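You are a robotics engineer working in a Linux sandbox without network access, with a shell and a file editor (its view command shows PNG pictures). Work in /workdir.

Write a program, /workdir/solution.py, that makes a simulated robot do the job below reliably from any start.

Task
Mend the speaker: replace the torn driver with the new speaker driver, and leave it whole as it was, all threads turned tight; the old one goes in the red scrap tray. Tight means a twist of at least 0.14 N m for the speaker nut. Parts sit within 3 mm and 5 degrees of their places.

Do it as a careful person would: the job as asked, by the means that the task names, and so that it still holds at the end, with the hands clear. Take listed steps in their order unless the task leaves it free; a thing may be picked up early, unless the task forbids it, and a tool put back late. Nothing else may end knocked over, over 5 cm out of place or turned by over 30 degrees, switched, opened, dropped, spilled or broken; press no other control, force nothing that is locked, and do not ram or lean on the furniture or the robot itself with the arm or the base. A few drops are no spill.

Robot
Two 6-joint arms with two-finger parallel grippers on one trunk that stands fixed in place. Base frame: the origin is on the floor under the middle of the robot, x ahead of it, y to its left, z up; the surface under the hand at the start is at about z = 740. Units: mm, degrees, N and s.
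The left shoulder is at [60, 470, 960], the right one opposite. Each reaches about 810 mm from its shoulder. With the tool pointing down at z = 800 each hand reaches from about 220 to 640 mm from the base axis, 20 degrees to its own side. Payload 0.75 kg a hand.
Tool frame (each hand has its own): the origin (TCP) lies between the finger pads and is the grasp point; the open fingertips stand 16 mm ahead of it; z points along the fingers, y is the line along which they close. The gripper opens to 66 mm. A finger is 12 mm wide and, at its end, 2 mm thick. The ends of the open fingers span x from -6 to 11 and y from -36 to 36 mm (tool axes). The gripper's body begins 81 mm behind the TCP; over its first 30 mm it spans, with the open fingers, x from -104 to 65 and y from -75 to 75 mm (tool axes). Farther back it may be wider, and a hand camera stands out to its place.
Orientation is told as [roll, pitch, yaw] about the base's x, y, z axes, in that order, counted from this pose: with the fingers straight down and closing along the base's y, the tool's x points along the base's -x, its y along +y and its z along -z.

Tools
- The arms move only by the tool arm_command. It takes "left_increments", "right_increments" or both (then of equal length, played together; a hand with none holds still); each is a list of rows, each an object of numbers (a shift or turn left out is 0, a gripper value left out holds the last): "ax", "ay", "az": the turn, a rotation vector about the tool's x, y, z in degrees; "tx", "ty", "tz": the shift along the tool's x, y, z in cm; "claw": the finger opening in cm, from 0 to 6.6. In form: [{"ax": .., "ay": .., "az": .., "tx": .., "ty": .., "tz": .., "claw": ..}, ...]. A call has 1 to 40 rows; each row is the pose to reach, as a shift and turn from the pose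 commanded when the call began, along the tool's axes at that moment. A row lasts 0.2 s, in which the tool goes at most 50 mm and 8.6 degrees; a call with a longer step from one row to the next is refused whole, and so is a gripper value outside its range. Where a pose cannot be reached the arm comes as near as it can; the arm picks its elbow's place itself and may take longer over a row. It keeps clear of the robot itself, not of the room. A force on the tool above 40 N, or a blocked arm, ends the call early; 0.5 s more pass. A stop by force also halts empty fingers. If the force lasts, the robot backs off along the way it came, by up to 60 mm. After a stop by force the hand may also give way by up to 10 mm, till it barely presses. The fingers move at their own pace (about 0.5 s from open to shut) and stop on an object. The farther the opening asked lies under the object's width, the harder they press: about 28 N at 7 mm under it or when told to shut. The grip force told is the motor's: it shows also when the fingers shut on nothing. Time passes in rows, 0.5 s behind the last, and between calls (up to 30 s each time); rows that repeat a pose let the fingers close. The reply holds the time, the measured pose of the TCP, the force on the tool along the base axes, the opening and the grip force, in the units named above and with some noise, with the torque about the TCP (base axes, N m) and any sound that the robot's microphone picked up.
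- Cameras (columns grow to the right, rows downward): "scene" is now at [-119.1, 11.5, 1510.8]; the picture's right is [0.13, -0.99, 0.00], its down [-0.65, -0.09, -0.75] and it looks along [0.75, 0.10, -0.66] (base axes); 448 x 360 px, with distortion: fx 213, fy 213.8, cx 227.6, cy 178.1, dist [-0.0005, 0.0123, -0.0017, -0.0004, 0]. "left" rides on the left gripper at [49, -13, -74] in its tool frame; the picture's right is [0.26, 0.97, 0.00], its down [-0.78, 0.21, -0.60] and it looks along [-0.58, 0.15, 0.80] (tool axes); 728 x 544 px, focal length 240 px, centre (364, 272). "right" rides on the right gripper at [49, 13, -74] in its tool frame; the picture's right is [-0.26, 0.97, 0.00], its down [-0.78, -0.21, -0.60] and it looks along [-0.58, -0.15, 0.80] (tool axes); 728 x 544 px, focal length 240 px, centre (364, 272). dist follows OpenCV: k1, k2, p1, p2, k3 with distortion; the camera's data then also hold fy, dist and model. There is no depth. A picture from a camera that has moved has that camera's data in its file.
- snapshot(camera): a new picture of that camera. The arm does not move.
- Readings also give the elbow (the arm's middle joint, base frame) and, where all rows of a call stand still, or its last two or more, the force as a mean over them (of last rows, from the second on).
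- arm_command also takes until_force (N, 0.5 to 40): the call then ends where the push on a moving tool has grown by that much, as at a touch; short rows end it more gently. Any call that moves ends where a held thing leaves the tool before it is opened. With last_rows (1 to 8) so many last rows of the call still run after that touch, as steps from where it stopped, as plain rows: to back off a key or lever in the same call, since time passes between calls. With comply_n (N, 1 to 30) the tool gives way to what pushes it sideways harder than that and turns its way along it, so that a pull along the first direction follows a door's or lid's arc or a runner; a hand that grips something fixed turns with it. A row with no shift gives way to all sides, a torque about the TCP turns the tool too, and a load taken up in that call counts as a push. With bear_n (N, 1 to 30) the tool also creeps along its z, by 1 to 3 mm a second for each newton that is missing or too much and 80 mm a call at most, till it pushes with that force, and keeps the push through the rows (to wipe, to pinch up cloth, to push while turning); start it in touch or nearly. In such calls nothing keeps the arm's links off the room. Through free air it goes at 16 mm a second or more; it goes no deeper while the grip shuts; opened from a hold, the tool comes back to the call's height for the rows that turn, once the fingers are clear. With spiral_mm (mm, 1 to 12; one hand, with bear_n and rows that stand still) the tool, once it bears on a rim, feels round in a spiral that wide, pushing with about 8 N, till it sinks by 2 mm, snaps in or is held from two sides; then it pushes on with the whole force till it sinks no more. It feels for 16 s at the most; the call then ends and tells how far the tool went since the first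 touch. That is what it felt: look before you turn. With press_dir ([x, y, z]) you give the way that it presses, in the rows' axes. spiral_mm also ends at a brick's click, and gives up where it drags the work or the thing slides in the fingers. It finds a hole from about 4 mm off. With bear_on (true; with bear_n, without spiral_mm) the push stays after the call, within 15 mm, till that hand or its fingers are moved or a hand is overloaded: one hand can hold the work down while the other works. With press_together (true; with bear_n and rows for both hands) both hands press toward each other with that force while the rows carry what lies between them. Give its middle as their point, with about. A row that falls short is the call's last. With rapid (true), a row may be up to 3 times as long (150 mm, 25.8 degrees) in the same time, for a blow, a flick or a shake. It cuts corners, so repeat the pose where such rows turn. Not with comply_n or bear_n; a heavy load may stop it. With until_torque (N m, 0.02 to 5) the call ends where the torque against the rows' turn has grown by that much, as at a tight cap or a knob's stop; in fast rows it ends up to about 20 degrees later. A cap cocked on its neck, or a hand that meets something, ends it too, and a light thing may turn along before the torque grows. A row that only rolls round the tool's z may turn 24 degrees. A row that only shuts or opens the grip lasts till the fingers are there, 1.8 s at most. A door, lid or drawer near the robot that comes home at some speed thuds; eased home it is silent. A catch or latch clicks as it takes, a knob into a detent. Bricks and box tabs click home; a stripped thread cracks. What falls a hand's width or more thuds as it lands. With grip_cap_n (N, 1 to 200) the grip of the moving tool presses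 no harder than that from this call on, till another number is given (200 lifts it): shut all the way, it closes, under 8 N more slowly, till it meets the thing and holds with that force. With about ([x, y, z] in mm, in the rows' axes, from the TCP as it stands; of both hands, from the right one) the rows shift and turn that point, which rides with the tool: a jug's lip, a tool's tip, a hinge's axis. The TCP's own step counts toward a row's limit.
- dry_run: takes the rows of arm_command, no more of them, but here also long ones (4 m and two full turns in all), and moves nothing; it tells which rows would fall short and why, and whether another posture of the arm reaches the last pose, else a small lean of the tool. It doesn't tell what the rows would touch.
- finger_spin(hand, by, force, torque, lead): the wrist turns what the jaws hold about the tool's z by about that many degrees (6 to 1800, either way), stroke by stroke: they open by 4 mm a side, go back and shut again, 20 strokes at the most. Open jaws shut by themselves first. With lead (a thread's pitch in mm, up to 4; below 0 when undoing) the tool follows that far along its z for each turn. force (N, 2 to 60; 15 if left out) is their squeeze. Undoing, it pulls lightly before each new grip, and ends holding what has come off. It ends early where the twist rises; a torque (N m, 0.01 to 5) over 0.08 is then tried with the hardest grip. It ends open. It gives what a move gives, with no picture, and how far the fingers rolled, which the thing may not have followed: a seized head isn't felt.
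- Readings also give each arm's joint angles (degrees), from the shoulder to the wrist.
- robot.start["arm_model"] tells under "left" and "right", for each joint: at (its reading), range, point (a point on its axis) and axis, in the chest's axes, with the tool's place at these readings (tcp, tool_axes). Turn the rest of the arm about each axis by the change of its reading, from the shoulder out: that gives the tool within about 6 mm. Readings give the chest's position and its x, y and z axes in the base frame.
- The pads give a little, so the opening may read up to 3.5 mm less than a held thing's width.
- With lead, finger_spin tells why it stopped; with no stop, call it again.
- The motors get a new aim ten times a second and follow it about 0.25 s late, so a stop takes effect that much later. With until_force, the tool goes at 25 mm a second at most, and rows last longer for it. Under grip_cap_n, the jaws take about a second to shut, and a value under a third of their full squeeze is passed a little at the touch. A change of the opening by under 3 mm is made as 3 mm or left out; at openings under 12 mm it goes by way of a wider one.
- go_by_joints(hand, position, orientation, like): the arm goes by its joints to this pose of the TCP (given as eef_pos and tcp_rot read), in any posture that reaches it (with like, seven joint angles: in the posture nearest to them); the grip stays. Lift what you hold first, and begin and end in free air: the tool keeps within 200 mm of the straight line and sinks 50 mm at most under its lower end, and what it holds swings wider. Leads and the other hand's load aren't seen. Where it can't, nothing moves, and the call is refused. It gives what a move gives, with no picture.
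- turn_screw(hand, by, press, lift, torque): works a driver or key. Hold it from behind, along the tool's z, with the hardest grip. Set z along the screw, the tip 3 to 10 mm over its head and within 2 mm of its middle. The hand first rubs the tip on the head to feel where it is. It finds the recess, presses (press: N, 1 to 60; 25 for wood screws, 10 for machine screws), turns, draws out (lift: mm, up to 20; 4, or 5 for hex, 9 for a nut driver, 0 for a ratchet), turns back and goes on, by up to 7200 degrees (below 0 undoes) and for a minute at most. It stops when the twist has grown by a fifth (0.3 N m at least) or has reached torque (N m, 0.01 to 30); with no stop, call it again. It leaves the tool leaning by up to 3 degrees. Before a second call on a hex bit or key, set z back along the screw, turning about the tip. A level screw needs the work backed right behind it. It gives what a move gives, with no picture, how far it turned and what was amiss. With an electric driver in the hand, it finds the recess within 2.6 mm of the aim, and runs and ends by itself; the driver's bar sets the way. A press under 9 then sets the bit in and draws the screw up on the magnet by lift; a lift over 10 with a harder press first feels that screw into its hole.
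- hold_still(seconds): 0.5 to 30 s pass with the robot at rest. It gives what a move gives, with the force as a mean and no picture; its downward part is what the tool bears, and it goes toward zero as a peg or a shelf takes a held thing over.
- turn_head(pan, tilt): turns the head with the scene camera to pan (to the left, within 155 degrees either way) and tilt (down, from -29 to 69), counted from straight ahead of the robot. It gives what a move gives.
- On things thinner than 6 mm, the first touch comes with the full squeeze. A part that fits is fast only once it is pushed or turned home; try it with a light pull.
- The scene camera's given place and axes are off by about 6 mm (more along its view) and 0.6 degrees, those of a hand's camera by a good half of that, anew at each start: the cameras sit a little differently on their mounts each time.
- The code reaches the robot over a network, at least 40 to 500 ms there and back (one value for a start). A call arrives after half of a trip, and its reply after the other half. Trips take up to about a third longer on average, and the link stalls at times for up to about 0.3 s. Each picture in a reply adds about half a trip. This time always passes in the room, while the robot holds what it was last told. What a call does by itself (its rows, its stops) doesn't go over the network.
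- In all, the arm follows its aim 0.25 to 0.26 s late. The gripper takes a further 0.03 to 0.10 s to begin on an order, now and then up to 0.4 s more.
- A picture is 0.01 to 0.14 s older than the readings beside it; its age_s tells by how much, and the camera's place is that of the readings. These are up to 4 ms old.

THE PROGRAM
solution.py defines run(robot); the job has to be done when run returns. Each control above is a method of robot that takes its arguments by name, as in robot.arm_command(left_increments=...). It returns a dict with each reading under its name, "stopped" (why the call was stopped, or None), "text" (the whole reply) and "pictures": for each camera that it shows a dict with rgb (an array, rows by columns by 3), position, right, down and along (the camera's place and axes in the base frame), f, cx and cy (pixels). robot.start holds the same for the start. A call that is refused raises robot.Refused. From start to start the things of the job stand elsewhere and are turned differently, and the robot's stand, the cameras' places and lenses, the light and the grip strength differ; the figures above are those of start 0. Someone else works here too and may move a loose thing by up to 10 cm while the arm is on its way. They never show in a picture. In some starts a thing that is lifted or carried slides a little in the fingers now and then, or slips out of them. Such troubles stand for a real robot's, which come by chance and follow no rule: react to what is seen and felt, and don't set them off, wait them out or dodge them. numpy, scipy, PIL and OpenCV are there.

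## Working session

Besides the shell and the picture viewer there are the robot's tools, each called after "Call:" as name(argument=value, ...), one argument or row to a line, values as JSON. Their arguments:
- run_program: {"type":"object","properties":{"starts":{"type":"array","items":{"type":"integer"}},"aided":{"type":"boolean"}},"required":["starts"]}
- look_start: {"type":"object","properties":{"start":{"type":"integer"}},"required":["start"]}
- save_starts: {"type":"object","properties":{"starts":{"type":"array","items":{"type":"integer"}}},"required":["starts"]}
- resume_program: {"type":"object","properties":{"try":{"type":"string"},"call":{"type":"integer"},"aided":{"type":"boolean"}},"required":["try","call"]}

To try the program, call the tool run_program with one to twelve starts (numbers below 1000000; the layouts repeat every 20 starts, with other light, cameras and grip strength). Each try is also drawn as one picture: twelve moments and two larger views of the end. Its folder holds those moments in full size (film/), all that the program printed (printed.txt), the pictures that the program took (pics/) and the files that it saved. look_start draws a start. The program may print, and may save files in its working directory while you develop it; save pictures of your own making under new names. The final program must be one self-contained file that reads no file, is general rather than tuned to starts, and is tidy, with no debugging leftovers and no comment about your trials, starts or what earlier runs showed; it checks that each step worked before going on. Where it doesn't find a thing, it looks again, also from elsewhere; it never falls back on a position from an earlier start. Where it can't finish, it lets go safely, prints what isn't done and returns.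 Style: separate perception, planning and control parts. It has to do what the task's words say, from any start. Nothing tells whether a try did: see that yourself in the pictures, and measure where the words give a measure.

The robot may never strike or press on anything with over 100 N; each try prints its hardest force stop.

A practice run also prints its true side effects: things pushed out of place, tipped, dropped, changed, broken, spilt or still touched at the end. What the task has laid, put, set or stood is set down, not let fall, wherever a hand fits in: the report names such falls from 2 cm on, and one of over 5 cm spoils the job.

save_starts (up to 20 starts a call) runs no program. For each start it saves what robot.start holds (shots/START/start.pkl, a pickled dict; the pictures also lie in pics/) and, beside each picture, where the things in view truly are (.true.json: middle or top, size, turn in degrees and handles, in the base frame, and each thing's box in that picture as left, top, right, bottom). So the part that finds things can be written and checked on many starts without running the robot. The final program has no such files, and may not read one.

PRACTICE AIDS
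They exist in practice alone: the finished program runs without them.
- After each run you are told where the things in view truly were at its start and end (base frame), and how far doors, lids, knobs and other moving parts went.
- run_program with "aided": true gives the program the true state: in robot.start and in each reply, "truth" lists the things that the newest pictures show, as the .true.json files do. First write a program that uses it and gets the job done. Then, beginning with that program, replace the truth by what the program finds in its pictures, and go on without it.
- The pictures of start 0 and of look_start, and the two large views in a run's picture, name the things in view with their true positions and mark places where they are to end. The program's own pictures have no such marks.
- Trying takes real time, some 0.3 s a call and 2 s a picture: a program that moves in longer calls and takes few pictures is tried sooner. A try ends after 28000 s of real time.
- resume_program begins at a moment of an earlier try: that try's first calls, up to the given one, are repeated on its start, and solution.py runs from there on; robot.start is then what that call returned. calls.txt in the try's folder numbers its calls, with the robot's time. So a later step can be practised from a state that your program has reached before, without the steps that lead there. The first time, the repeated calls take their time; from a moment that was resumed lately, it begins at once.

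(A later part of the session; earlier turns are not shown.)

```bash
cd /workdir; ls -la --time-style=full-iso runs/022_*/log.txt runs/022_*/solution.py; grep -A1 '   e ' runs/022_start12/log.txt | grep '  e ' | head -20
```

```text
-rw-r--r-- 1 agent agent 32675 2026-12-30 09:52:15.563839100 +0000 runs/022_start12/log.txt
-rw-r--r-- 1 agent agent 88919 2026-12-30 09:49:26.016094394 +0000 runs/022_start12/solution.py
-rw-r--r-- 1 agent agent 25709 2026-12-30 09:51:08.663842105 +0000 runs/022_start4/log.txt
-rw-r--r-- 1 agent agent 88919 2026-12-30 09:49:26.563260249 +0000 runs/022_start4/solution.py
-rw-r--r-- 1 agent agent 25685 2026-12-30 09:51:46.327840413 +0000 runs/022_start9/log.txt
-rw-r--r-- 1 agent agent 88919 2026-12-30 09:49:26.349225310 +0000 runs/022_start9/solution.py
   e [  0.9   15.29 -16.06   1.66  -3.18  30.9 ] moved [-0.03 -0.07 -0.55 -0.01  1.06 -0.03] lag [  1.08  15.73 -16.21   1.76  -3.25  31.06]
   e [  0.87  14.91 -15.34   1.58  -3.24  29.21] moved [ 0.03  0.39 -0.72  0.08  0.06  1.69] lag [  1.95  30.64 -31.55   3.34  -6.49  60.27]
   e [  0.86  14.83 -15.28   1.6   -3.15  28.79] moved [ 0.01  0.07 -0.06 -0.02 -0.09  0.42] lag [  2.81  45.47 -46.83   4.94  -9.64  89.06]
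   e [  1.28  10.95 -23.13  -2.07   8.31   2.62] moved [ -0.41   3.88   7.85   3.67 -11.46  26.17] lag [  4.09  56.42 -69.96   2.87  -1.33  91.68]
   e [  2.2   12.84 -26.32  -4.38  12.57   4.06] moved [-0.92 -1.89  3.19  2.31 -4.26 -1.44] lag [  6.28  69.26 -96.29  -4.48  12.64  95.75]
   e [  5.82   5.16  19.38   9.03 -30.99  93.65] moved [ -3.71   5.47 -40.73 -13.41  40.79 -89.68] lag [0. 0. 0. 0. 0. 0.]
   e [  4.76   4.8   15.01   6.66 -23.31  68.85] moved [ 1.06  0.36  4.37  2.37 -7.68 24.8 ] lag [  4.76   4.8   15.16   6.76 -23.38  68.85]
   e [  7.39  10.6  -17.83   2.13  -1.08   2.56] moved [ -2.63  -5.8   32.84   4.53 -22.23  66.29] lag [ 12.15  15.4   -2.67   8.89 -24.46  71.41]
   e [  2.26  18.47 -33.41  -3.61   8.94   1.64] moved [  5.13  -7.87  15.58   5.74 -10.03   0.92] lag [ 14.41  33.87 -33.57   5.28 -15.52  73.05]
   e [ -1.49  18.14 -35.59   8.52  14.26  -7.76] moved [  3.75   0.33   2.18 -12.13  -5.32   9.4 ] lag [0. 0. 0. 0. 0. 0.]
   e [-0.19  0.89 -3.41  0.52  1.42 -0.86] moved [ -0.85  17.34 -34.14   8.    14.72  -6.45] lag [-0.37  1.32 -3.57  0.62  1.49 -1.01]
   e [-0.14  0.65 -2.97  0.49  1.07 -0.89] moved [-0.05  0.24 -0.44  0.03  0.35  0.04] lag [-0.5   1.97 -6.54  1.1   2.55 -1.91]
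   e [-0.13  0.63 -2.91  0.49  1.03 -0.89] moved [-0.    0.02 -0.06  0.    0.04 -0.  ] lag [-0.64  2.59 -9.45  1.59  3.59 -2.8 ]
   e [-0.13  0.6  -2.86  0.49  1.01 -0.89] moved [-0.    0.03 -0.05 -0.    0.02 -0.  ] lag [ -0.77   3.19 -12.31   2.08   4.59  -3.68]
   e [-0.13  0.58 -2.8   0.49  0.97 -0.88] moved [-0.    0.02 -0.06  0.    0.04 -0.  ] lag [ -0.9    3.77 -15.11   2.56   5.57  -4.57]
   e [ -1.12   4.29 -10.66   0.98   5.86  -4.41] moved [ 0.17 -3.53  8.9  -0.49 -6.11  2.71] lag [ -1.29   4.72 -10.81   1.07   5.79  -4.56]
   e [-0.68  0.5  -3.86  0.77  4.24  0.63] moved [-0.44  3.78 -6.8   0.2   1.62 -5.04] lag [ -1.98   5.22 -14.67   1.85   4.31  -3.93]
   e [ 0.9  -0.49 -1.96  0.7   2.73 -3.84] moved [-1.58  0.99 -1.89  0.08  1.51  4.48] lag [ -1.08   4.73 -16.63   2.54   7.04  -3.69]
   e [ 0.97 -0.62 -1.27  0.69  1.   -3.96] moved [-0.07  0.13 -0.69  0.    1.73  0.12] lag [  1.15  -1.05 -17.9    3.24   8.04  -4.11]
   e [ 0.98 -0.61 -1.23  0.69  0.94 -3.95] moved [-0.01 -0.01 -0.04  0.    0.05 -0.01] lag [  2.12  -1.66 -19.13   3.93   8.98  -8.06]
```

```bash
cd /workdir && ls && wc -l src/* && cat b.sh lg.sh && cat src/05_debug.py src/10_geometry.py
```

```text
__pycache__
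b.sh
dev
lg.sh
pics
runs
shots
solution.py
src
start0
   71 src/05_debug.py
  196 src/10_geometry.py
  114 src/20_camera.py
  110 src/22_parts.py
   54 src/23_kit.py
  204 src/24_fit.py
   91 src/26_survey.py
  117 src/28_sight.py
  180 src/30_plan.py
  185 src/40_control.py
  169 src/44_mechanic.py
  350 src/48_repair.py
 1841 total
# b.sh [run dir] [step] [stop]
cd /workdir
cat src/10_geometry.py src/05_debug.py src/[2-5]*.py > solution.py
if [ -n "$1" ] && [ "$1" != "-" ]; then f=$(ls -d runs/$1*| head -1)/ck$(printf %02d $2).pkl; sed -i "s#^RESUME=None#RESUME='/workdir/$f'#" solution.py; echo $f; grep "==== STEP $2 " $(dirname $f)/log.txt; fi
if [ -n "$3" ]; then sed -i "s#^STOP=99#STOP=$3#" solution.py; fi
python3 -m py_compile solution.py
# lg.sh [dir] [grep -v pattern]
d=${1:-$(ls -d runs/* | tail -1)}; d=$(ls -d $d runs/$d* 2>/dev/null | tail -1); sed "s/\.0,/,/g; s/  */ /g; s/\[ /[/g; s/ \]/]/g; s/; the commanded pose.*//; s/(the readings are from after the stop)//" $d/log.txt | cut -c1-260; tail $d/printed.txt
import pickle, time, os
_LOG = open('log.txt', 'w')
_T0 = time.time()
def note(*a):
    print(*a, file=_LOG); _LOG.flush()
def extra(rep):
    return ' | '.join(l.split('; the commanded')[0] for l in rep['text'].split('\n') if not l.startswith(('left_', 'right_', 'chest', 'head pan', 'time:', 'stops so far')) and 'joints allow' not in l)
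def things(rep):
    return [(t['name'].replace('speaker ',''), t['centre'], t['yaw'], t['tilt']) for t in rep.get('truth') or [] if 'centre' in t and not any(w in t['name'] for w in ('leaflet', 'board', 'tray'))]
np.set_printoptions(precision=2,suppress=True,linewidth=220)
_N=[0]
def show(view,hand,thing,outline,match,screens,text):
    _N[0]+=1;n=_N[0]
    note(f"SEE {n} {hand.side[0]} {thing.name} n={match.count} share={match.share:.2f} {text}")
    im=view.raw[0]['rgb'][:,:,::-1].copy()
    P,nn,s,f=edge_shifts(view,outline,match.pose,2.5,screens)
    if len(P):
        for q,a,b in zip(view.project(P),f,s): cv2.circle(im,(int(q[0]*8),int(q[1]*8)),9,(0,0,255) if not a else (0,255,0) if abs(b)<1 else (0,200,255),-1,cv2.LINE_AA,3)
    im=cv2.rotate(im,cv2.ROTATE_180);cv2.putText(im,f"{n} {thing.name} {match.share:.2f}",(5,22),0,0.7,(0,255,255),2)
    cv2.imwrite(f'see{n:03d}.jpg',im,[cv2.IMWRITE_JPEG_QUALITY,80])
def verify(view,hand,thing):
    name={'speaker':'speaker body','grille':'speaker grille','clamp plate':'driver clamp','nut':'speaker nut','new driver':'speaker driver'}.get(thing.name,thing.name)
    T=[t for t in view.raw[2] or [] if t['name']==name and 'centre' in t]
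    e=''
    if T:
        t=min(T,key=lambda t:np.linalg.norm(t['centre'][:2]-thing.pose.p[:2]));e=f"err {(thing.pose.p[:2]-t['centre'][:2]).round(1)} {0 if thing.round else wrap(thing.pose.yaw-t['yaw'],180):.1f}"
    note(f"    at {thing.pose.p.round(1)} {thing.pose.yaw:.1f} off {hand.offset.round(1)} {e}")
RESUME=None
STOP=99
_C=[0]
def calls(): return _C[0]
class Counted:
    def __init__(s,r): s.r=r;s.start=r.start;s.Refused=r.Refused
    def __getattr__(s,k):
        f=getattr(s.r,k)
        def g(**a):
            rep=f(**a);_C[0]+=1;s.last=rep;return rep
        return g
class _P(pickle.Pickler):
    def persistent_id(s,o):
        if isinstance(o,Counted): return 'robot'
        if isinstance(o,type) and globals().get(o.__name__) is o and o.__module__==Pose.__module__: return o.__name__
        if isinstance(o,Outline):
            for k in ('CLOSED','PLATED','BARE','GRILLE','PLATE','NUT','DRIVER','TORN','TRAY'):
                if globals()[k] is o: return k
def restore(robot,repair):
    if not RESUME: return 0,repair
    class U(pickle.Unpickler):
        def persistent_load(s,k): return robot if k=='robot' else globals()[k]
    i,c,n,r=U(open(RESUME,'rb')).load();_C[0]=c;_N[0]=n
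    for k,v in vars(repair).items(): vars(r).setdefault(k,v)
    for a,b in zip(r.kit.things,repair.kit.things):
        for k,v in vars(b).items():
            if k in('tip_z','weight') or k not in vars(a): setattr(a,k,v)
    for a,b in zip(r.hands,repair.hands):
        for k,v in vars(b).items(): vars(a).setdefault(k,v)
    return i,r
def checkpoint(i,first,name,repair):
    if i<first or i>STOP: return False
    note(f"==== STEP {i} {name} call {calls()} real {time.time()-_T0:.0f} cpu {time.process_time():.0f}")
    with open(f'ck{i:02d}.pkl','wb') as f: _P(f).dump((i,calls(),_N[0],repair))
    return True
TNAME={'speaker':'speaker body','grille':'speaker grille','clamp plate':'driver clamp','nut':'speaker nut','new driver':'speaker driver'}
def truth_now(rep,part):
    T=rep.robot.last.get('truth') or []
    B=[t for t in T if t['name']=='speaker body'];P=[t for t in T if t['name']==TNAME.get(part.name,part.name)]
    if not B or not P: return ''
    b=Pose.level([*B[0]['centre'][:2],BOARD],rep.kit.speaker.pose.yaw+wrap(B[0]['yaw']-rep.kit.speaker.pose.yaw,180))
    P=[(b.local(np.array(t['centre'])-UP*part.height/2)-part.seat.p,t) for t in P]
    d,t=min(P,key=lambda x:np.linalg.norm(x[0]))
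    return f"true {d.round(1)} yaw {t['yaw']} tilt {t['tilt']} body {B[0]['centre']} {B[0]['yaw']} {B[0]['tilt']}"
"""Mend the speaker: open it, swap the torn driver for the new one and close it again.

Units are mm, degrees, N and s; places are in the robot's base frame.
"""
import cv2
import numpy as np
from scipy.optimize import least_squares
from scipy.spatial import ConvexHull
from scipy.spatial.transform import Rotation

# =============================================================================
# Geometry
# =============================================================================

UP = np.array([0.0, 0.0, 1.0])
TOOL_DOWN = np.diag([-1.0, 1.0, -1.0])


class Trouble(Exception):
    """A step did not work."""


class Slipped(Trouble):
    """The thing in a hand has left the fingers."""

    def __init__(self, message, hand):
        super().__init__(message)
        self.hand = hand


def unit(v):
    v = np.asarray(v, float)
    return v / np.maximum(np.linalg.norm(v, axis=-1, keepdims=True), 1e-12)


def turn(vector):
    """Rotation matrix of a rotation vector in degrees."""
    return cv2.Rodrigues(np.radians(np.asarray(vector, float)))[0]


def turn_vector(matrix):
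    return Rotation.from_matrix(matrix).as_rotvec(degrees=True)


def wrap(angle, period=360.0):
    return (angle + period / 2) % period - period / 2


class Pose:
    """A rigid placement: position p and axes R (as columns)."""

    def __init__(self, p=(0, 0, 0), R=None):
        self.p = np.array(p, float)
        self.R = np.eye(3) if R is None else np.array(R, float)

    @staticmethod
    def level(p, yaw=0.0):
        return Pose(p, turn(UP * yaw))

    @property
    def yaw(self):
        return float(np.degrees(np.arctan2(self.R[1, 0], self.R[0, 0])))

    @property
    def tilt(self):
        return float(np.degrees(np.arccos(min(1.0, abs(self.R[2, 2])))))

    def __matmul__(self, other):
        return Pose(self.p + self.R @ other.p, self.R @ other.R)

    def inverse(self):
        return Pose(-self.R.T @ self.p, self.R.T)

    def apply(self, points):
        return np.asarray(points, float) @ self.R.T + self.p

    def local(self, points):
        return (np.asarray(points, float) - self.p) @ self.R

    def shifted(self, by):
        return Pose(self.p + by, self.R)

    def raised(self, by):
        return self.shifted(UP * by)

    def spun(self, by):
        return Pose(self.p, turn(UP * by) @ self.R)

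    def moved(self, step):
        """Shifted by step[:3] and turned about its own origin by step[3:], in the outer axes."""
        return Pose(self.p + step[:3], turn(step[3:]) @ self.R)

    def step_to(self, other):
        return np.r_[other.p - self.p, turn_vector(other.R @ self.R.T)]


def tool_pose(p, yaw=0.0, lean=0.0):
    """Fingers down, turned by yaw; lean swings them forward, away from the camera's side."""
    return Pose(p, turn(UP * yaw) @ turn([0, -lean, 0]) @ TOOL_DOWN)


class Solid:
    """A convex body, used to tell what it hides from a camera and what comes near it."""

    def __init__(self, corners, margin=0.0):
        self.planes = ConvexHull(np.asarray(corners, float)).equations - [0, 0, 0, margin]

    @staticmethod
    def box(half_x, half_y, bottom, top, margin=0.0):
        return Solid([(x, y, z) for x in (-half_x, half_x) for y in (-half_y, half_y)
                      for z in (bottom, top)], margin)

    @staticmethod
    def drum(radius, bottom, top, margin=0.0):
        angles = np.radians(np.arange(0, 360, 30))
        return Solid([(radius * np.cos(a), radius * np.sin(a), z) for a in angles
                      for z in (bottom, top)], margin)

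    def gaps(self, pose, points):
        """About how far these points lie outside the body."""
        return (pose.local(points) @ self.planes[:, :3].T + self.planes[:, 3]).max(axis=-1)

    def hides(self, pose, eye, points):
        eye, points = pose.local(eye), pose.local(points)
        start = self.planes[:, :3] @ eye + self.planes[:, 3]
        rate = (points - eye) @ self.planes[:, :3].T
        rate[np.abs(rate) < 1e-9] = 1e-9
        crossing = -start / rate
        enter = np.where(rate < 0, crossing, 0.0).max(axis=1)
        leave = np.where(rate > 0, crossing, 1.0).min(axis=1)
        return np.maximum(enter, 0.0) < np.minimum(leave, 1.0)


class Chain:
    """Kinematics of one arm, from the model that the robot tells."""

    JOINTS = [0, 1, 3, 4, 5, 6]

    def __init__(self, start, side):
        model = start["arm_model"][side]
        chest = Pose(start["chest position"], np.array(start["chest axes"], float).T)
        self.rest = np.array(model["at"], float)[self.JOINTS]
        self.limits = np.array(model["range"], float)[self.JOINTS]
        self.points = chest.apply(np.array(model["point"])[self.JOINTS])
        self.axes = unit(np.array(model["axis"])[self.JOINTS] @ chest.R.T)
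        u, _, v = np.linalg.svd(chest.R @ np.array(model["tool_axes"]).T)
        self.tool = Pose(chest.apply(model["tcp"]), u @ v)
        self.shoulder = self.points[1]

    def forward(self, q):
        """The tool's pose and how it changes (mm, degrees) per degree of each joint."""
        R, p = np.eye(3), np.zeros(3)
        points, axes = np.zeros((6, 3)), np.zeros((6, 3))
        for i in range(6):
            points[i], axes[i] = R @ self.points[i] + p, R @ self.axes[i]
            R = R @ turn(self.axes[i] * (q[i] - self.rest[i]))
            p = points[i] - R @ self.points[i]
        tool = Pose(p, R) @ self.tool
        return tool, np.vstack([np.radians(np.cross(axes, tool.p - points).T), axes.T])

    def pose(self, q):
        return self.forward(q)[0]

    def solve(self, pose, seed):
        """Joint angles near the seed for this pose, or None if there are none."""
        q = np.array(seed, float)
        for _ in range(40):
            tool, jacobian = self.forward(q)
            error = tool.step_to(pose)
            if np.abs(error).max() < 2e-3:
                return q
            step = np.linalg.solve(jacobian.T @ jacobian + 1e-4 * np.eye(6), jacobian.T @ error)
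            q += step * min(1.0, 20.0 / np.abs(step).max())
        return None

    def wrist(self, pose):
        """The way from the shoulder to the wrist with the tool in this pose."""
        return pose.p - pose.R[:, 2] * np.linalg.norm(self.tool.p - self.points[4]) - self.shoulder

    def posture(self, pose):
        """The elbow-up posture for this pose, or None if it is out of reach."""
        wrist = self.wrist(pose)
        heading = np.degrees(np.arctan2(wrist[1], wrist[0])) * np.sign(self.axes[0, 2])
        seed = np.array([heading, 20.0, 85.0, 0.0, 70.0, 0.0])
        twist = turn_vector(self.pose(seed).R.T @ pose.R)[2]
        seed[5] = twist * np.sign(self.axes[5] @ self.tool.R[:, 2])
        q = self.solve(pose, seed)
        if q is not None:
            q[[3, 5]] = wrap(q[[3, 5]])
        return q

    def slack(self, q):
        """Degrees that this posture keeps from the nearest joint limit."""
        if q is None:
            return -np.inf
        return float(min((q - self.limits[:, 0]).min(), (self.limits[:, 1] - q).min()))
```

```bash
cd /workdir && cat src/40_control.py
```

```text
# =============================================================================
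# Control: one arm
# =============================================================================

JOINT_PLAY = np.array([0.25, 0.62, 0.22, 0.14, 0.10, 0.22])      # degrees that friction holds a joint back
JOINT_STIFFNESS = np.radians([60, 200, 180, 70, 55, 20])         # N m a degree
QUIVER_PHASES = np.radians([0, 90, 90, 180, 270, 45])


def eased(count):
    """Shares of a way that start and end gently."""
    shares = np.arange(1, count + 1) / count
    return 0.5 * shares + 0.5 * shares ** 2 * (3 - 2 * shares)


class Hand:
    """Moves one arm. Poses given to it are true ones: it allows for the joints' misreading,
    for their friction and for their giving way under a load."""

    def __init__(self, robot, side):
        self.robot, self.side = robot, side
        self.chain = Chain(robot.start, side)
        self.q = np.array(robot.start[side + "_joint angles"], float)[Chain.JOINTS]
        self.offset = np.zeros(6)   # true joint angles less the read ones
        self.lag = np.zeros(6)      # commanded joint angles less the read ones
        self.lift = 0.0             # upward force that the hand is to exert
        self.held = None            # the thing in the fingers
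        self.hold = None            # and its pose in the tool's frame
        self.absorb(robot.start)
        self.from_camera = told_pose(robot.start["pictures"][side]).inverse() @ self.pose

    def take_angles(self, tool, rough):
        """The tool's pose is told more finely than the joint angles, so these are worked out from it."""
        exact = self.chain.solve(tool, rough)
        q = rough if exact is None or np.abs(exact - rough).max() > 1.5 else exact
        self.lag, self.q = self.lag - (q - self.q), q

    def absorb_picture(self, picture):
        self.take_angles(told_pose(picture) @ self.from_camera, self.q)

    def absorb(self, reply):
        """Takes over the readings of a reply."""
        side = self.side
        axes = Rotation.from_euler("xyz", reply[side + "_tcp_rot"], degrees=True).as_matrix()
        self.take_angles(Pose(reply[side + "_eef_pos"], axes @ TOOL_DOWN),
                         np.array(reply[side + "_joint angles"], float)[Chain.JOINTS])
        self.opening = float(reply[side + "_grip_width"])
        self.force = np.array(reply[side + "_force"], float)
        self.torque = np.array(reply[side + "_ft_torque"], float)
        self.stopped, self.text = reply["stopped"], reply["text"]

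    @property
    def pose(self):
        return self.chain.pose(self.q + self.offset)

    @property
    def hang(self):
        """How far the hand, with what it holds, reaches down from the TCP."""
        return max(FINGERTIP, -(self.pose.R @ self.hold.p)[2]) if self.held else FINGERTIP

    def sag(self, q):
        """The lag with which the joints exert the wanted upward force."""
        return np.degrees(self.chain.forward(q)[1][2]) * self.lift / 1000 / JOINT_STIFFNESS

    def rows(self, commands, opening=None):
        """Rows for arm_command that lead through these commanded joint angles."""
        start = self.chain.pose(self.q + self.lag).inverse()
        rows = []
        for q in commands:
            step = start @ self.chain.pose(q)
            row = dict(zip(("tx", "ty", "tz", "ax", "ay", "az"),
                           map(float, np.r_[step.p / 10, turn_vector(step.R)])))
            if opening is not None:
                row["claw"] = float(np.clip(opening, 0, OPEN)) / 10
            rows.append(row)
        return rows

    def spaced(self, commands):
        """Splits steps that are too long for one row."""
        result, last = [], self.q + self.lag
        for q in commands:
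            step = self.chain.pose(last).step_to(self.chain.pose(q))
            count = int(max(np.linalg.norm(step[:3]) / 44, np.linalg.norm(step[3:]) / 7.8,
                            np.abs(q - last).max() / 12)) + 1
            if np.abs(q - last)[:5].max() < 1e-6:
                count = int(abs(q[5] - last[5]) / 23) + 1
            result += [last + (q - last) * k / count for k in range(1, count + 1)]
            last = q
        return result

    def send(self, commands, opening=None, **options):
        """Plays commanded joint angles; False if the robot stopped before their end."""
        commands = self.spaced(commands)
        for first in range(0, len(commands), 40):
            part = commands[first:first + 40]
            reply = self.robot.arm_command(**{self.side + "_increments": self.rows(part, opening)}, **options)
            self.lag = part[-1] - self.q
            self.absorb(reply)
            note(f"  {self.side[0]} #{calls()} t={reply['time']} n={len(part)} p={self.pose.p.round(1)} q6={self.q[5]:.0f} lag={self.lag.round(1)} F={self.force} T={self.torque} w={self.opening} {options or ''} {extra(reply)}")  # DBG
            if "commanded pose" in self.text:
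                self.lag = np.zeros(6)
            if self.held and ("left the tool" in self.text or self.opening < self.held.width - 7):
                raise Slipped(f"the {self.held.name} slipped out of the fingers", self)
            if self.stopped:
                break
        return not self.stopped

    def path(self, goals, pace):
        """Read joint angles, about pace mm apart, along the straight ways from pose to pose."""
        start, q, path = self.pose, self.q + self.offset, []
        for goal in goals:
            near = np.abs(start.step_to(goal)[3:]).max() < 15 and np.linalg.norm(goal.p - start.p) < 100
            end = self.chain.solve(goal, q) if near else self.chain.posture(goal)
            if self.chain.slack(end) < 0:
                raise Trouble(f"the {self.side} hand cannot reach {goal.p.round()}")
            count = int(np.ceil(1.3 * max(np.linalg.norm(goal.p - start.p) / pace, np.abs(end - q).max() / 7, 0.5)))
            for share in eased(count):
                seed = q + (end - q) * share
                straight = self.chain.solve(Pose(start.p + (goal.p - start.p) * share, self.chain.pose(seed).R), seed)
                usable = self.chain.slack(straight) > 0 and np.abs(straight - seed).max() < 40
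                path.append((straight if usable else seed) - self.offset)
            start, q = goal, end
        return path

    def led(self, path):
        """Commands that make the joints follow a path: each leads by its friction's play."""
        commands, last, lead = [], self.q, np.clip(self.lag - self.sag(self.q), -JOINT_PLAY, JOINT_PLAY)
        for q in path:
            moving = np.abs(q - last) > 0.03
            lead, last = np.where(moving, np.sign(q - last) * JOINT_PLAY, lead), np.where(moving, q, last)
            commands.append(q + self.sag(q) + lead)
        return commands

    def quivering(self, path, strengths):
        """Commands that shake the joints along a path, so that their friction does not hold them back."""
        return [q + self.sag(q) + strength * JOINT_PLAY * np.sin(np.pi / 2 * k + QUIVER_PHASES)
                for k, (q, strength) in enumerate(zip(path, strengths))]

    def reach(self, *goals, pace=30.0, opening=None):
        """Goes straight from pose to pose; the hand may touch something on the way."""
        if not self.send(self.led(self.path(goals, pace)), opening):
            raise Trouble(f"the {self.side} hand was stopped")

    def move(self, *goals, pace=30.0, opening=None):
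        """The same through free air, where the joints cannot lag by much."""
        self.reach(*goals, pace=pace, opening=opening)
        sag = self.sag(self.q)
        self.lag = sag + np.clip(self.lag - sag, -2.2 * JOINT_PLAY, 2.2 * JOINT_PLAY)

    def glide(self, goal, pace=1.6):
        """Goes to a pose quivering, and calms down there; the hand yields to what guides it."""
        path = self.path([goal], pace)
        strengths = np.r_[np.full(len(path), 1.8), np.linspace(1.8, 0.5, 8), 0]
        if not self.send(self.quivering(path + [path[-1]] * 9, strengths)):
            raise Trouble(f"the {self.side} hand was stopped")

    def settle(self, goal, tolerance=1.0):
        """Comes to rest at a pose in free air, and learns from what is left where the command stands."""
        for _ in range(4):
            self.glide(goal, 8.0)
            sag = self.sag(self.q)
            self.lag = sag + 0.5 * (self.lag - sag)
            error = self.pose.step_to(goal)
            note(f"    settle {error.round(1)}")  # DBG
            if np.linalg.norm(error[:2]) < tolerance and abs(error[2]) < 2 * tolerance:
                break

    def bear(self, lift, rows=3):
        """Changes the upward force that the hand exerts where it is."""
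        before = self.sag(self.q)
        self.lift = lift
        change = self.sag(self.q) - before
        return self.send([self.q + self.lag + change * (k + 1) / rows for k in range(rows)])

    def roll(self, angle, pace=22.0, **options):
        """Turns the last joint alone, to this angle; False if it was stopped."""
        start = self.q + self.lag
        count = int(abs(angle - start[5]) / pace) + 1
        return self.send(np.linspace(start, np.r_[start[:5], angle], count + 1)[1:], **options)

    def grip(self, opening):
        """Moves the fingers alone."""
        self.send([self.q + self.lag] * 2, opening)
```

```bash
cd /workdir && cat src/44_mechanic.py
```

```text
# =============================================================================
# Control: finding, taking and setting down
# =============================================================================

PARKING = {"left": tool_pose((340, 470, 1000)), "right": tool_pose((340, -470, 1000))}
HEAD_TURNS = [(8, 41), (-12, 46), (28, 46), (8, 58)]
TOUR = {"left": [(x, y) for x in (300, 440, 560) for y in (420, 150)],
        "right": [(x, y) for x in (300, 440, 560) for y in (-340, -110)]}


class Mechanic:
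    """The two hands, guided by the cameras."""

    def __init__(self, robot):
        self.robot, self.kit = robot, Kit()
        self.left, self.right = self.hands = [Hand(robot, side) for side in ("left", "right")]
        self.survey = Survey(self.hands, self.kit.things)
        self.sight = Sight(robot, self.survey, self.kit)
        self.bench = None

    def other(self, hand):
        return self.right if hand is self.left else self.left

    def nearest(self, point):
        return min(self.hands, key=lambda hand: np.linalg.norm(point - hand.chain.shoulder))

    def cross(self, hand, goal, opening=None):
        """Goes to a pose, over the things that stand in the way."""
        start = hand.pose
        floor = BOARD if hand.held is self.kit.speaker else BOARD + DRIVER_HEIGHT
        height = max(floor, skyline(self.kit, start.p, goal.p)) + hand.hang + 14
        corners = [pose.raised(height - pose.p[2]) for pose in (start, goal) if pose.p[2] < height - 2]
        direct = np.linalg.norm((goal.p - start.p)[:2]) < 6
        hand.move(*([] if direct else corners), goal, opening=opening)

    def park(self, hand):
        if np.linalg.norm(hand.pose.p - PARKING[hand.side].p) > 40:
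            self.cross(hand, PARKING[hand.side])

    def travel(self, hand, goal, opening=None):
        """Goes to a pose, with the other hand out of the way."""
        self.park(self.other(hand))
        self.cross(hand, goal, opening)

    def glance(self, hand, thing, rise=160.0, spin=0.0, radius=150.0):
        """Looks for a thing from high over its place."""
        self.travel(hand, viewpoint(hand, thing.pose.p + UP * thing.height / 2, rise, spin), None if hand.held else OPEN)
        return self.sight.look(hand, thing, radius)

    def locate(self, thing, level=BOARD):
        """Finds a thing afresh: near its last place, else in the scene camera's pictures, else on a tour with the hands."""
        if thing.pose is not None:
            hand, last = self.nearest(thing.pose.p), thing.pose
            for rise, spin in ((160, 0), (200, 90), (200, -90)):
                self.survey.place(thing, last, 30.0)
                if self.glance(hand, thing, rise, spin):
                    return
        for pan, tilt in HEAD_TURNS if thing.width > 30 else ():
            for hand in self.hands:
                self.park(hand)
            self.robot.turn_head(pan=pan, tilt=tilt)
            if self.sight.spot(self.sight.overview(), thing, level) and self.glance(self.nearest(thing.pose.p), thing):
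                return
        for hand in self.hands:
            for x, y in TOUR[hand.side]:
                self.survey.place(thing, Pose.level((x, y, level), 90.0), 30.0)
                if self.glance(hand, thing, 200.0, radius=200.0):
                    return
        thing.pose = None
        raise Trouble(f"the {thing.name} was not found")

    def check(self, hand, thing):
        """Looks at a thing from where the hand is; if it does not show, searches it and breaks off the step."""
        if not self.sight.look(hand, thing):
            self.locate(thing, thing.pose.p[2])
            raise Trouble(f"the {thing.name} was not where it had been")

    def hover(self, hand, thing, grip):
        """Brings the open fingers over a thing, to right above this grip on it."""
        kit = self.kit
        anchor = kit.speaker if thing.seated else thing
        clear = thing.height - grip.p[2] + FINGERTIP + 9
        planned = kit.where(thing) @ grip
        back = 0 if anchor.round else 30 * unit(planned.R[:, 0] * [1, 1, 0])
        self.survey.loosen(anchor, 1.0)
        self.travel(hand, planned.raised(clear + 50).shifted(back), OPEN)
        self.check(hand, anchor)
        for _ in range(3):
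            goal = kit.where(thing) @ grip
            if np.abs(planned.step_to(goal)).max() > 35:
                raise Trouble(f"the {anchor.name} has been moved")
            hand.move(goal.raised(clear))
            self.check(hand, anchor)
            if np.abs(goal.step_to(kit.where(thing) @ grip)).max() < 6:
                return hand.settle((kit.where(thing) @ grip).raised(clear), 1.2)
        raise Trouble(f"the {anchor.name} does not keep its place")

    def close_on(self, hand, thing, grip):
        """Lowers the hovering hand and shuts the fingers on a thing."""
        place = self.kit.where(thing)
        hand.reach(place @ grip, pace=10.0, opening=opening_for(thing))
        before = hand.pose
        hand.grip(0)
        if not -5 < hand.opening - thing.width < 3:
            self.let_go(hand, thing)
            raise Trouble(f"the fingers did not get the {thing.name}")
        hand.held, hand.hold = thing, gripped_pose(thing, before.inverse() @ place)

    def let_go(self, hand, thing):
        """Opens the fingers and draws them up, clear of a thing."""
        hand.held, hand.lift = None, 0.0
        hand.send([hand.q] * 2, opening_for(thing))
        hand.reach(hand.pose.raised(thing.height - thing.tip_z + 14), pace=10.0)

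    def take_up(self, hand, rise):
        """Lifts the gripped thing off its place, and looks how it lies in the fingers."""
        thing, start = hand.held, hand.pose
        if thing.seated:
            self.kit.set_seated(thing, False)
            self.survey.loosen(self.kit.speaker, 1.5)
        thing.pose = None
        hand.lift = thing.weight
        hand.glide(start.raised(rise), 4.0)
        if hand.pose.p[2] < start.p[2] + rise / 2:
            raise Trouble(f"the {thing.name} did not come up")
        self.sight.inspect(hand, self.sight.view(hand))

    def pick(self, carry):
        hand, thing = carry.hand, carry.thing
        self.hover(hand, thing, carry.grip)
        self.close_on(hand, thing, carry.grip)
        hand.hold = hand.hold @ Pose.level((0, 0, 0), -carry.spin)
        self.take_up(hand, 26.0 if thing.seated else 14.0)

    def put(self, hand, target):
        """Sets the held thing down at a target and looks at it there."""
        thing = hand.held
        self.travel(hand, (target @ hand.hold.inverse()).raised(14))
        self.sight.inspect(hand, self.sight.view(hand))
        hand.reach((target @ hand.hold.inverse()).raised(-4), pace=4.0)
        hand.bear(-1.5)
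        self.survey.place(thing, Pose.level([*(hand.pose @ hand.hold).p[:2], target.p[2]], target.yaw), 2.0, hand)
        self.let_go(hand, thing)

    def shift(self, hand, thing, target):
        """Takes a thing to a target with this hand."""
        if hand.held is not thing:
            self.pick(plan_carry(self.kit, hand, thing, target))
        self.put(hand, target)

    def hand_on(self, thing, taker, near):
        """Puts a thing on a free place near a point, where the taker can pick it up."""
        plan = plan_handing(self.bench, self.hands, thing, taker, near)
        if plan is None:
            raise Trouble(f"there is no place within reach for the {thing.name}")
        self.shift(plan[0], thing, plan[1])

    def fetch(self, hand, thing, target, into_speaker=False):
        """Gets a thing into a hand, gripped so that it can go to a target; first moves it within reach if need be."""
        if hand.held is thing:
            return
        if self.other(hand).held is thing or plan_carry(self.kit, hand, thing, target, into_speaker) is None:
            self.hand_on(thing, hand, RELAY_PLACE)
        carry = plan_carry(self.kit, hand, thing, target, into_speaker)
        if carry is None:
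            raise Trouble(f"the {thing.name} is out of reach")
        self.pick(carry)
```

```bash
cd /workdir && cat src/48_repair.py
```

```text
# =============================================================================
# Control: the steps of the repair
# =============================================================================

STROKE = (-140.0, 130.0)        # the last joint's angles between which a nut is turned; rising undoes it
THREAD = 5.0                    # how far a nut rises till it is free
NUDGES = [(0, 0), (0, 0), (1.5, 0), (-1.5, 0), (0, 1.5), (0, -1.5)]


class Repair(Mechanic):
    """Each step brings the speaker one stage on, checks that, and may be called again after a trouble."""

    def __init__(self, robot):
        super().__init__(robot)
        self.home = self.work = None

    def take_stock(self):
        kit = self.kit
        wanted = ((kit.speaker, BOARD), (kit.spare, BOARD), (kit.tray, TABLE))
        for hand in self.hands:
            self.park(hand)
        view = self.sight.overview()
        for thing, level in wanted:
            self.sight.spot(view, thing, level)
        for thing, level in wanted[:2]:
            self.locate(thing, level)
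        self.bench = Bench(view, kit)
        self.work = self.bench.work_place()

    def make_room(self):
        """Moves the new driver if it lies where the speaker is to be opened, or too far from there."""
        spare, blocked = self.kit.spare, work_footprints(self.kit, self.work)
        if spare.pose is None or touches(spare, blocked) or not can_take(self.kit, self.left, spare, spare.pose):
            plan = plan_handing(self.bench, self.hands, spare, self.left, (spare.pose or self.work).p[:2], blocked)
            if plan:
                self.shift(plan[0], spare, plan[1])
        if spare.pose is None or touches(spare, blocked):
            raise Trouble("the new driver is in the way")

    def carry_speaker(self, target):
        speaker = self.kit.speaker
        hand = next((hand for hand in self.hands if can_put(self.kit, hand, speaker, target)), None)
        if hand is None:
            raise Trouble("the speaker is out of reach")
        self.shift(hand, speaker, target)
        hand.move(hand.pose.raised(50))
        self.check(hand, speaker)

    def bring_speaker(self):
        speaker = self.kit.speaker
        if speaker.pose:
            self.survey.face(speaker, self.work.yaw)
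            self.home = self.home or speaker.pose
            self.make_room()
        self.carry_speaker(self.work)

    def return_speaker(self):
        self.carry_speaker(self.home)

    def set_aside(self, part, offset):
        """Puts a part on a free place, near one given in the speaker's frame."""
        self.hand_on(part, self.left, self.kit.speaker.pose.apply([*offset, 0])[:2])

    def remove_grille(self):
        if self.kit.grille.seated:
            self.pull_grille()
        if self.left.held:
            self.set_aside(self.kit.grille, (0, -110))

    def pull_grille(self):
        """The right hand holds the speaker down by its end, while the left pulls harder and harder."""
        kit, left, right = self.kit, self.left, self.right
        holding, pulling = tool_pose((-48, 0, 29), 0, 55), grip_pose(kit.grille, 0, -22)
        before = holding @ Pose((0, 0, -80))
        self.hover(left, kit.grille, pulling)
        self.cross(right, kit.speaker.pose @ tool_pose((-165, 0, 135), 0, 45), OPEN)
        self.check(right, kit.speaker)
        right.move(kit.speaker.pose @ before)
        self.sight.look(right, kit.speaker, 0)
        right.settle(kit.speaker.pose @ before)
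        try:
            right.reach(kit.speaker.pose @ holding, pace=10.0)
            right.grip(0)
            if abs(right.opening - kit.speaker.width) > 4:
                raise Trouble("the fingers did not get the speaker")
            self.close_on(left, kit.grille, pulling)
            start = left.pose
            for pull in np.arange(5.0, 34.0, 2.0):
                if -right.lift < min(pull + 2, 30):
                    right.bear(-min(pull + 8, 30))
                left.bear(pull, 2)
                if "pop" in left.text or left.pose.p[2] > start.p[2] + 9:
                    break
            else:
                self.let_go(left, kit.grille)
                raise Trouble("the grille did not come off")
            kit.set_seated(kit.grille, False)
            left.lift = kit.grille.weight
            left.glide(start.raised(52), 8.0)
        finally:
            right.bear(0.0)
            right.grip(OPEN)
            right.reach(kit.speaker.pose @ before, kit.speaker.pose @ before.shifted((-40, 0, 40)), pace=15.0)
            self.survey.loosen(kit.speaker, 3.0)
        self.park(right)

    def centre_on_nut(self, nut, angle):
        """Brings the open fingers round a nut on its stud, with the last joint at this angle."""
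        kit, hand = self.kit, self.left

        def goal(roll):
            pose = kit.where(nut) @ grip_pose(nut)
            return pose.spun(roll - hand.chain.posture(pose)[5] + hand.offset[5])

        self.survey.loosen(kit.speaker, 1.0)
        self.travel(hand, goal(hand.q[5]).raised(24), opening_for(nut))
        hand.roll(STROKE[0])
        self.check(hand, kit.speaker)
        hand.roll(angle)
        hand.settle(goal(angle).raised(22), 0.7)
        hand.glide(goal(angle), 4.0)

    def grip_nut(self, nut):
        self.left.grip(0)
        if not -4 < self.left.opening - nut.width < 3:
            self.let_go(self.left, nut)
            raise Trouble("the fingers did not get the nut")

    def comes_up(self):
        """Tries with a light pull whether the gripped thing is free; if not, the hand eases off again."""
        start = self.left.pose
        self.left.glide(start.raised(7))
        if self.left.pose.p[2] > start.p[2] + 4:
            return True
        self.left.glide(start)
        return False

    def undo_nut(self, nut):
        hand = self.left
        self.hover(hand, nut, grip_pose(nut))
        for strokes in (3, 4, 3, 2, 2, 2):
            self.centre_on_nut(nut, STROKE[0])
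            for _ in range(strokes):
                hand.roll(STROKE[0])
                self.grip_nut(nut)
                hand.roll(STROKE[1])
                hand.grip(nut.width + 11)
                nut.proud = min(THREAD, nut.proud + 0.54)
            if nut.proud == THREAD:
                hand.roll(np.mean(STROKE) + 45)
                self.grip_nut(nut)
                seen = hand.pose.inverse() @ self.kit.where(nut)
                if self.comes_up():
                    hand.held, hand.hold = nut, gripped_pose(nut, seen)
                    return self.take_up(hand, 16.0)
                hand.grip(nut.width + 11)
        raise Trouble("a nut did not come free")

    def remove_nut(self, nut):
        if nut.seated:
            self.undo_nut(nut)
        if self.left.held:
            self.set_aside(nut, (135, 30))

    def remove_plate(self):
        plate = self.kit.plate
        if plate.seated:
            self.pick(Carry(self.left, plate, grip_pose(plate), None))
        if self.left.held:
            self.set_aside(plate, (200, -60))

    def find_torn(self):
        kit, hand = self.kit, self.left
        for x, rise in ((-20, 130), (0, 110), (-40, 150), (20, 120)):
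            self.travel(hand, kit.speaker.pose @ tool_pose((x, 0, rise)), OPEN)
            view = self.sight.view(hand)
            well = self.sight.observe(hand, view, kit.speaker) and self.sight.torn_well(hand, view)
            if well:
                return kit.set_well(well)
        raise Trouble("the torn driver was not found")

    def scrap_torn(self):
        kit, hand = self.kit, self.right
        if not hand.held:
            self.locate(kit.tray, TABLE)
        self.fetch(hand, kit.torn, kit.tray.pose.raised(TRAY_FLOOR))
        self.put(hand, kit.tray.pose.raised(TRAY_FLOOR))

    def align(self, part, rise):
        """Looks at the speaker and the held part together; returns the tool's pose with the part seated."""
        kit, hand = self.kit, self.left

        def goal():
            return kit.speaker.pose @ part.seat.raised(part.proud) @ hand.hold.inverse()

        self.survey.loosen(kit.speaker, 1.0)
        for aside in (0,) if part.round else (70, -50, 0):
            spot = goal().raised(rise).shifted(kit.speaker.pose.R[:, 1] * aside)
            self.travel(hand, spot) if np.linalg.norm(spot.p - hand.pose.p) > 125 else hand.move(spot)
            view = self.sight.view(hand)
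            self.sight.inspect(hand, view)
            self.sight.observe(hand, view, kit.speaker)
        return goal()

    def insert(self, part, stages):
        """Lowers the held part onto its seat; stages are the heights over it at which it may catch."""
        kit, hand = self.kit, self.left
        clear = max(stages[0] + 8, STUD_TOP + 8 - part.seat.p[2] - part.proud)
        for nudge in NUDGES:
            goal = self.align(part, clear).shifted([*nudge, 0])
            hand.settle(goal.raised(stages[0] + 6), 0.6)
            for stage, below in zip(stages, [*(np.array(stages[:-1]) - 7), -3]):
                hand.glide(goal.raised(below))
                note("STAGE", stage, goal.step_to(hand.pose).round(1), truth_now(self, part))  # DBG
                if hand.pose.p[2] > goal.p[2] + stage - 2:
                    break
            else:
                return
            hand.glide(goal.raised(clear), 4.0)
        raise Trouble(f"the {part.name} did not go onto its seat")

    def fit(self, part, stages):
        """Takes a part from the board and lowers it into its place in the speaker."""
        self.fetch(self.left, part, self.kit.speaker.pose @ part.seat.raised(part.proud), True)
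        self.insert(part, stages)

    def leave(self, part):
        self.kit.set_seated(part, True)
        self.survey.loosen(self.kit.speaker, 1.5)
        self.let_go(self.left, part)

    def confirm(self, part):
        """Looks how a part sits in the speaker."""
        hand = self.left
        for rise, back in ((30, 0), (55, -25)):
            self.travel(hand, (self.kit.where(part) @ grip_pose(part).shifted((back, 0, rise))), OPEN)
            view = self.sight.view(hand)
            error = self.sight.part_error(hand, view, part) if self.sight.observe(hand, view, self.kit.speaker) else None
            if error is not None:
                return error
        raise Trouble(f"the {part.name} does not show in its place")

    def fit_spare(self):
        spare = self.kit.spare
        if not spare.seated:
            self.fit(spare, (DECK - DRIVER_SEAT, 6))
            self.leave(spare)
        self.confirm(spare)

    def fit_plate(self):
        plate = self.kit.plate
        if not plate.seated:
            self.fit(plate, (STUD_TOP - PLATE_SEAT, 6))
            self.leave(plate)
        self.confirm(plate)

    def fit_nut(self, nut):
        hand = self.left
        if not nut.seated:
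            self.fit(nut, (STUD_TOP - NUT_SEAT - THREAD,))
            hand.bear(-3.0)
            hand.roll(STROKE[0])
            note("NUT", truth_now(self, nut), self.comes_up())  # DBG
            self.leave(nut)
        for strokes in (3, 3, 3, 2):
            note("CONF", self.confirm(nut))  # DBG
            self.centre_on_nut(nut, STROKE[1])
            for _ in range(strokes):
                hand.roll(STROKE[1])
                self.grip_nut(nut)
                ok = hand.roll(STROKE[0], until_torque=0.1)
                note("NUT", truth_now(self, nut), hand.stopped)  # DBG
                hand.grip(nut.width + 11)
                nut.proud = max(0.0, nut.proud - 0.54)
        note("CONF", self.confirm(nut))  # DBG

    def fit_grille(self):
        grille, hand = self.kit.grille, self.left
        self.fit(grille, (33, 22, 10))
        for push in np.arange(4.0, 32.0, 3.0):
            hand.bear(-push, 2)
            note("PUSH", push, truth_now(self, grille))  # DBG
        hand.bear(0.0)
        self.leave(grille)
        self.confirm(grille)

    def stand_back(self):
        for hand in self.hands:
            self.park(hand)

    def recover(self, trouble):
        """Makes the hands and the notes on the things fit for another go at a step."""
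        if isinstance(trouble, Slipped):
            hand, thing = trouble.hand, trouble.hand.held
            place = hand.pose @ hand.hold
            self.kit.set_seated(thing, False)
            self.survey.place(thing, Pose.level([*place.p[:2], BOARD], place.yaw), 30.0, hand)
            self.let_go(hand, thing)
            self.locate(thing)


def steps(repair):
    first, second = repair.kit.nuts
    return [("finding the speaker and the new driver", repair.take_stock),
            ("bringing the speaker within reach of both hands", repair.bring_speaker),
            ("taking the grille off", repair.remove_grille),
            ("taking the first nut off", lambda: repair.remove_nut(first)),
            ("taking the second nut off", lambda: repair.remove_nut(second)),
            ("taking the clamp plate off", repair.remove_plate),
            ("finding the torn driver", repair.find_torn),
            ("putting the torn driver in the scrap tray", repair.scrap_torn),
            ("fitting the new driver", repair.fit_spare),
            ("fitting the clamp plate", repair.fit_plate),
            ("screwing the first nut tight", lambda: repair.fit_nut(first)),
            ("screwing the second nut tight", lambda: repair.fit_nut(second)),
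            ("pressing the grille on", repair.fit_grille),
            ("putting the speaker back", repair.return_speaker),
            ("drawing the hands back", repair.stand_back)]


def attempt(repair, step, tries=5):
    """Does a step, again after each trouble; returns the last trouble if it never worked."""
    trouble = None
    for _ in range(tries):
        try:
            if trouble:
                repair.recover(trouble)
            step()
            return None
        except (Trouble, repair.robot.Refused) as caught:
            trouble = caught
            note("TROUBLE", caught)  # DBG
    return trouble


def run(robot):
    robot = Counted(robot)  # DBG
    repair = Repair(robot)
    first, repair = restore(robot, repair)  # DBG
    todo = steps(repair)
    for index, (name, step) in enumerate(todo):
        if not checkpoint(index, first, name, repair):  # DBG
            continue  # DBG
        trouble = attempt(repair, step)
        if trouble:
            print(f"Stopped, as {trouble}. Not done: " + "; ".join(name for name, _ in todo[index:]) + ".")
            return
    print("The speaker is mended and the torn driver lies in the scrap tray.")
```

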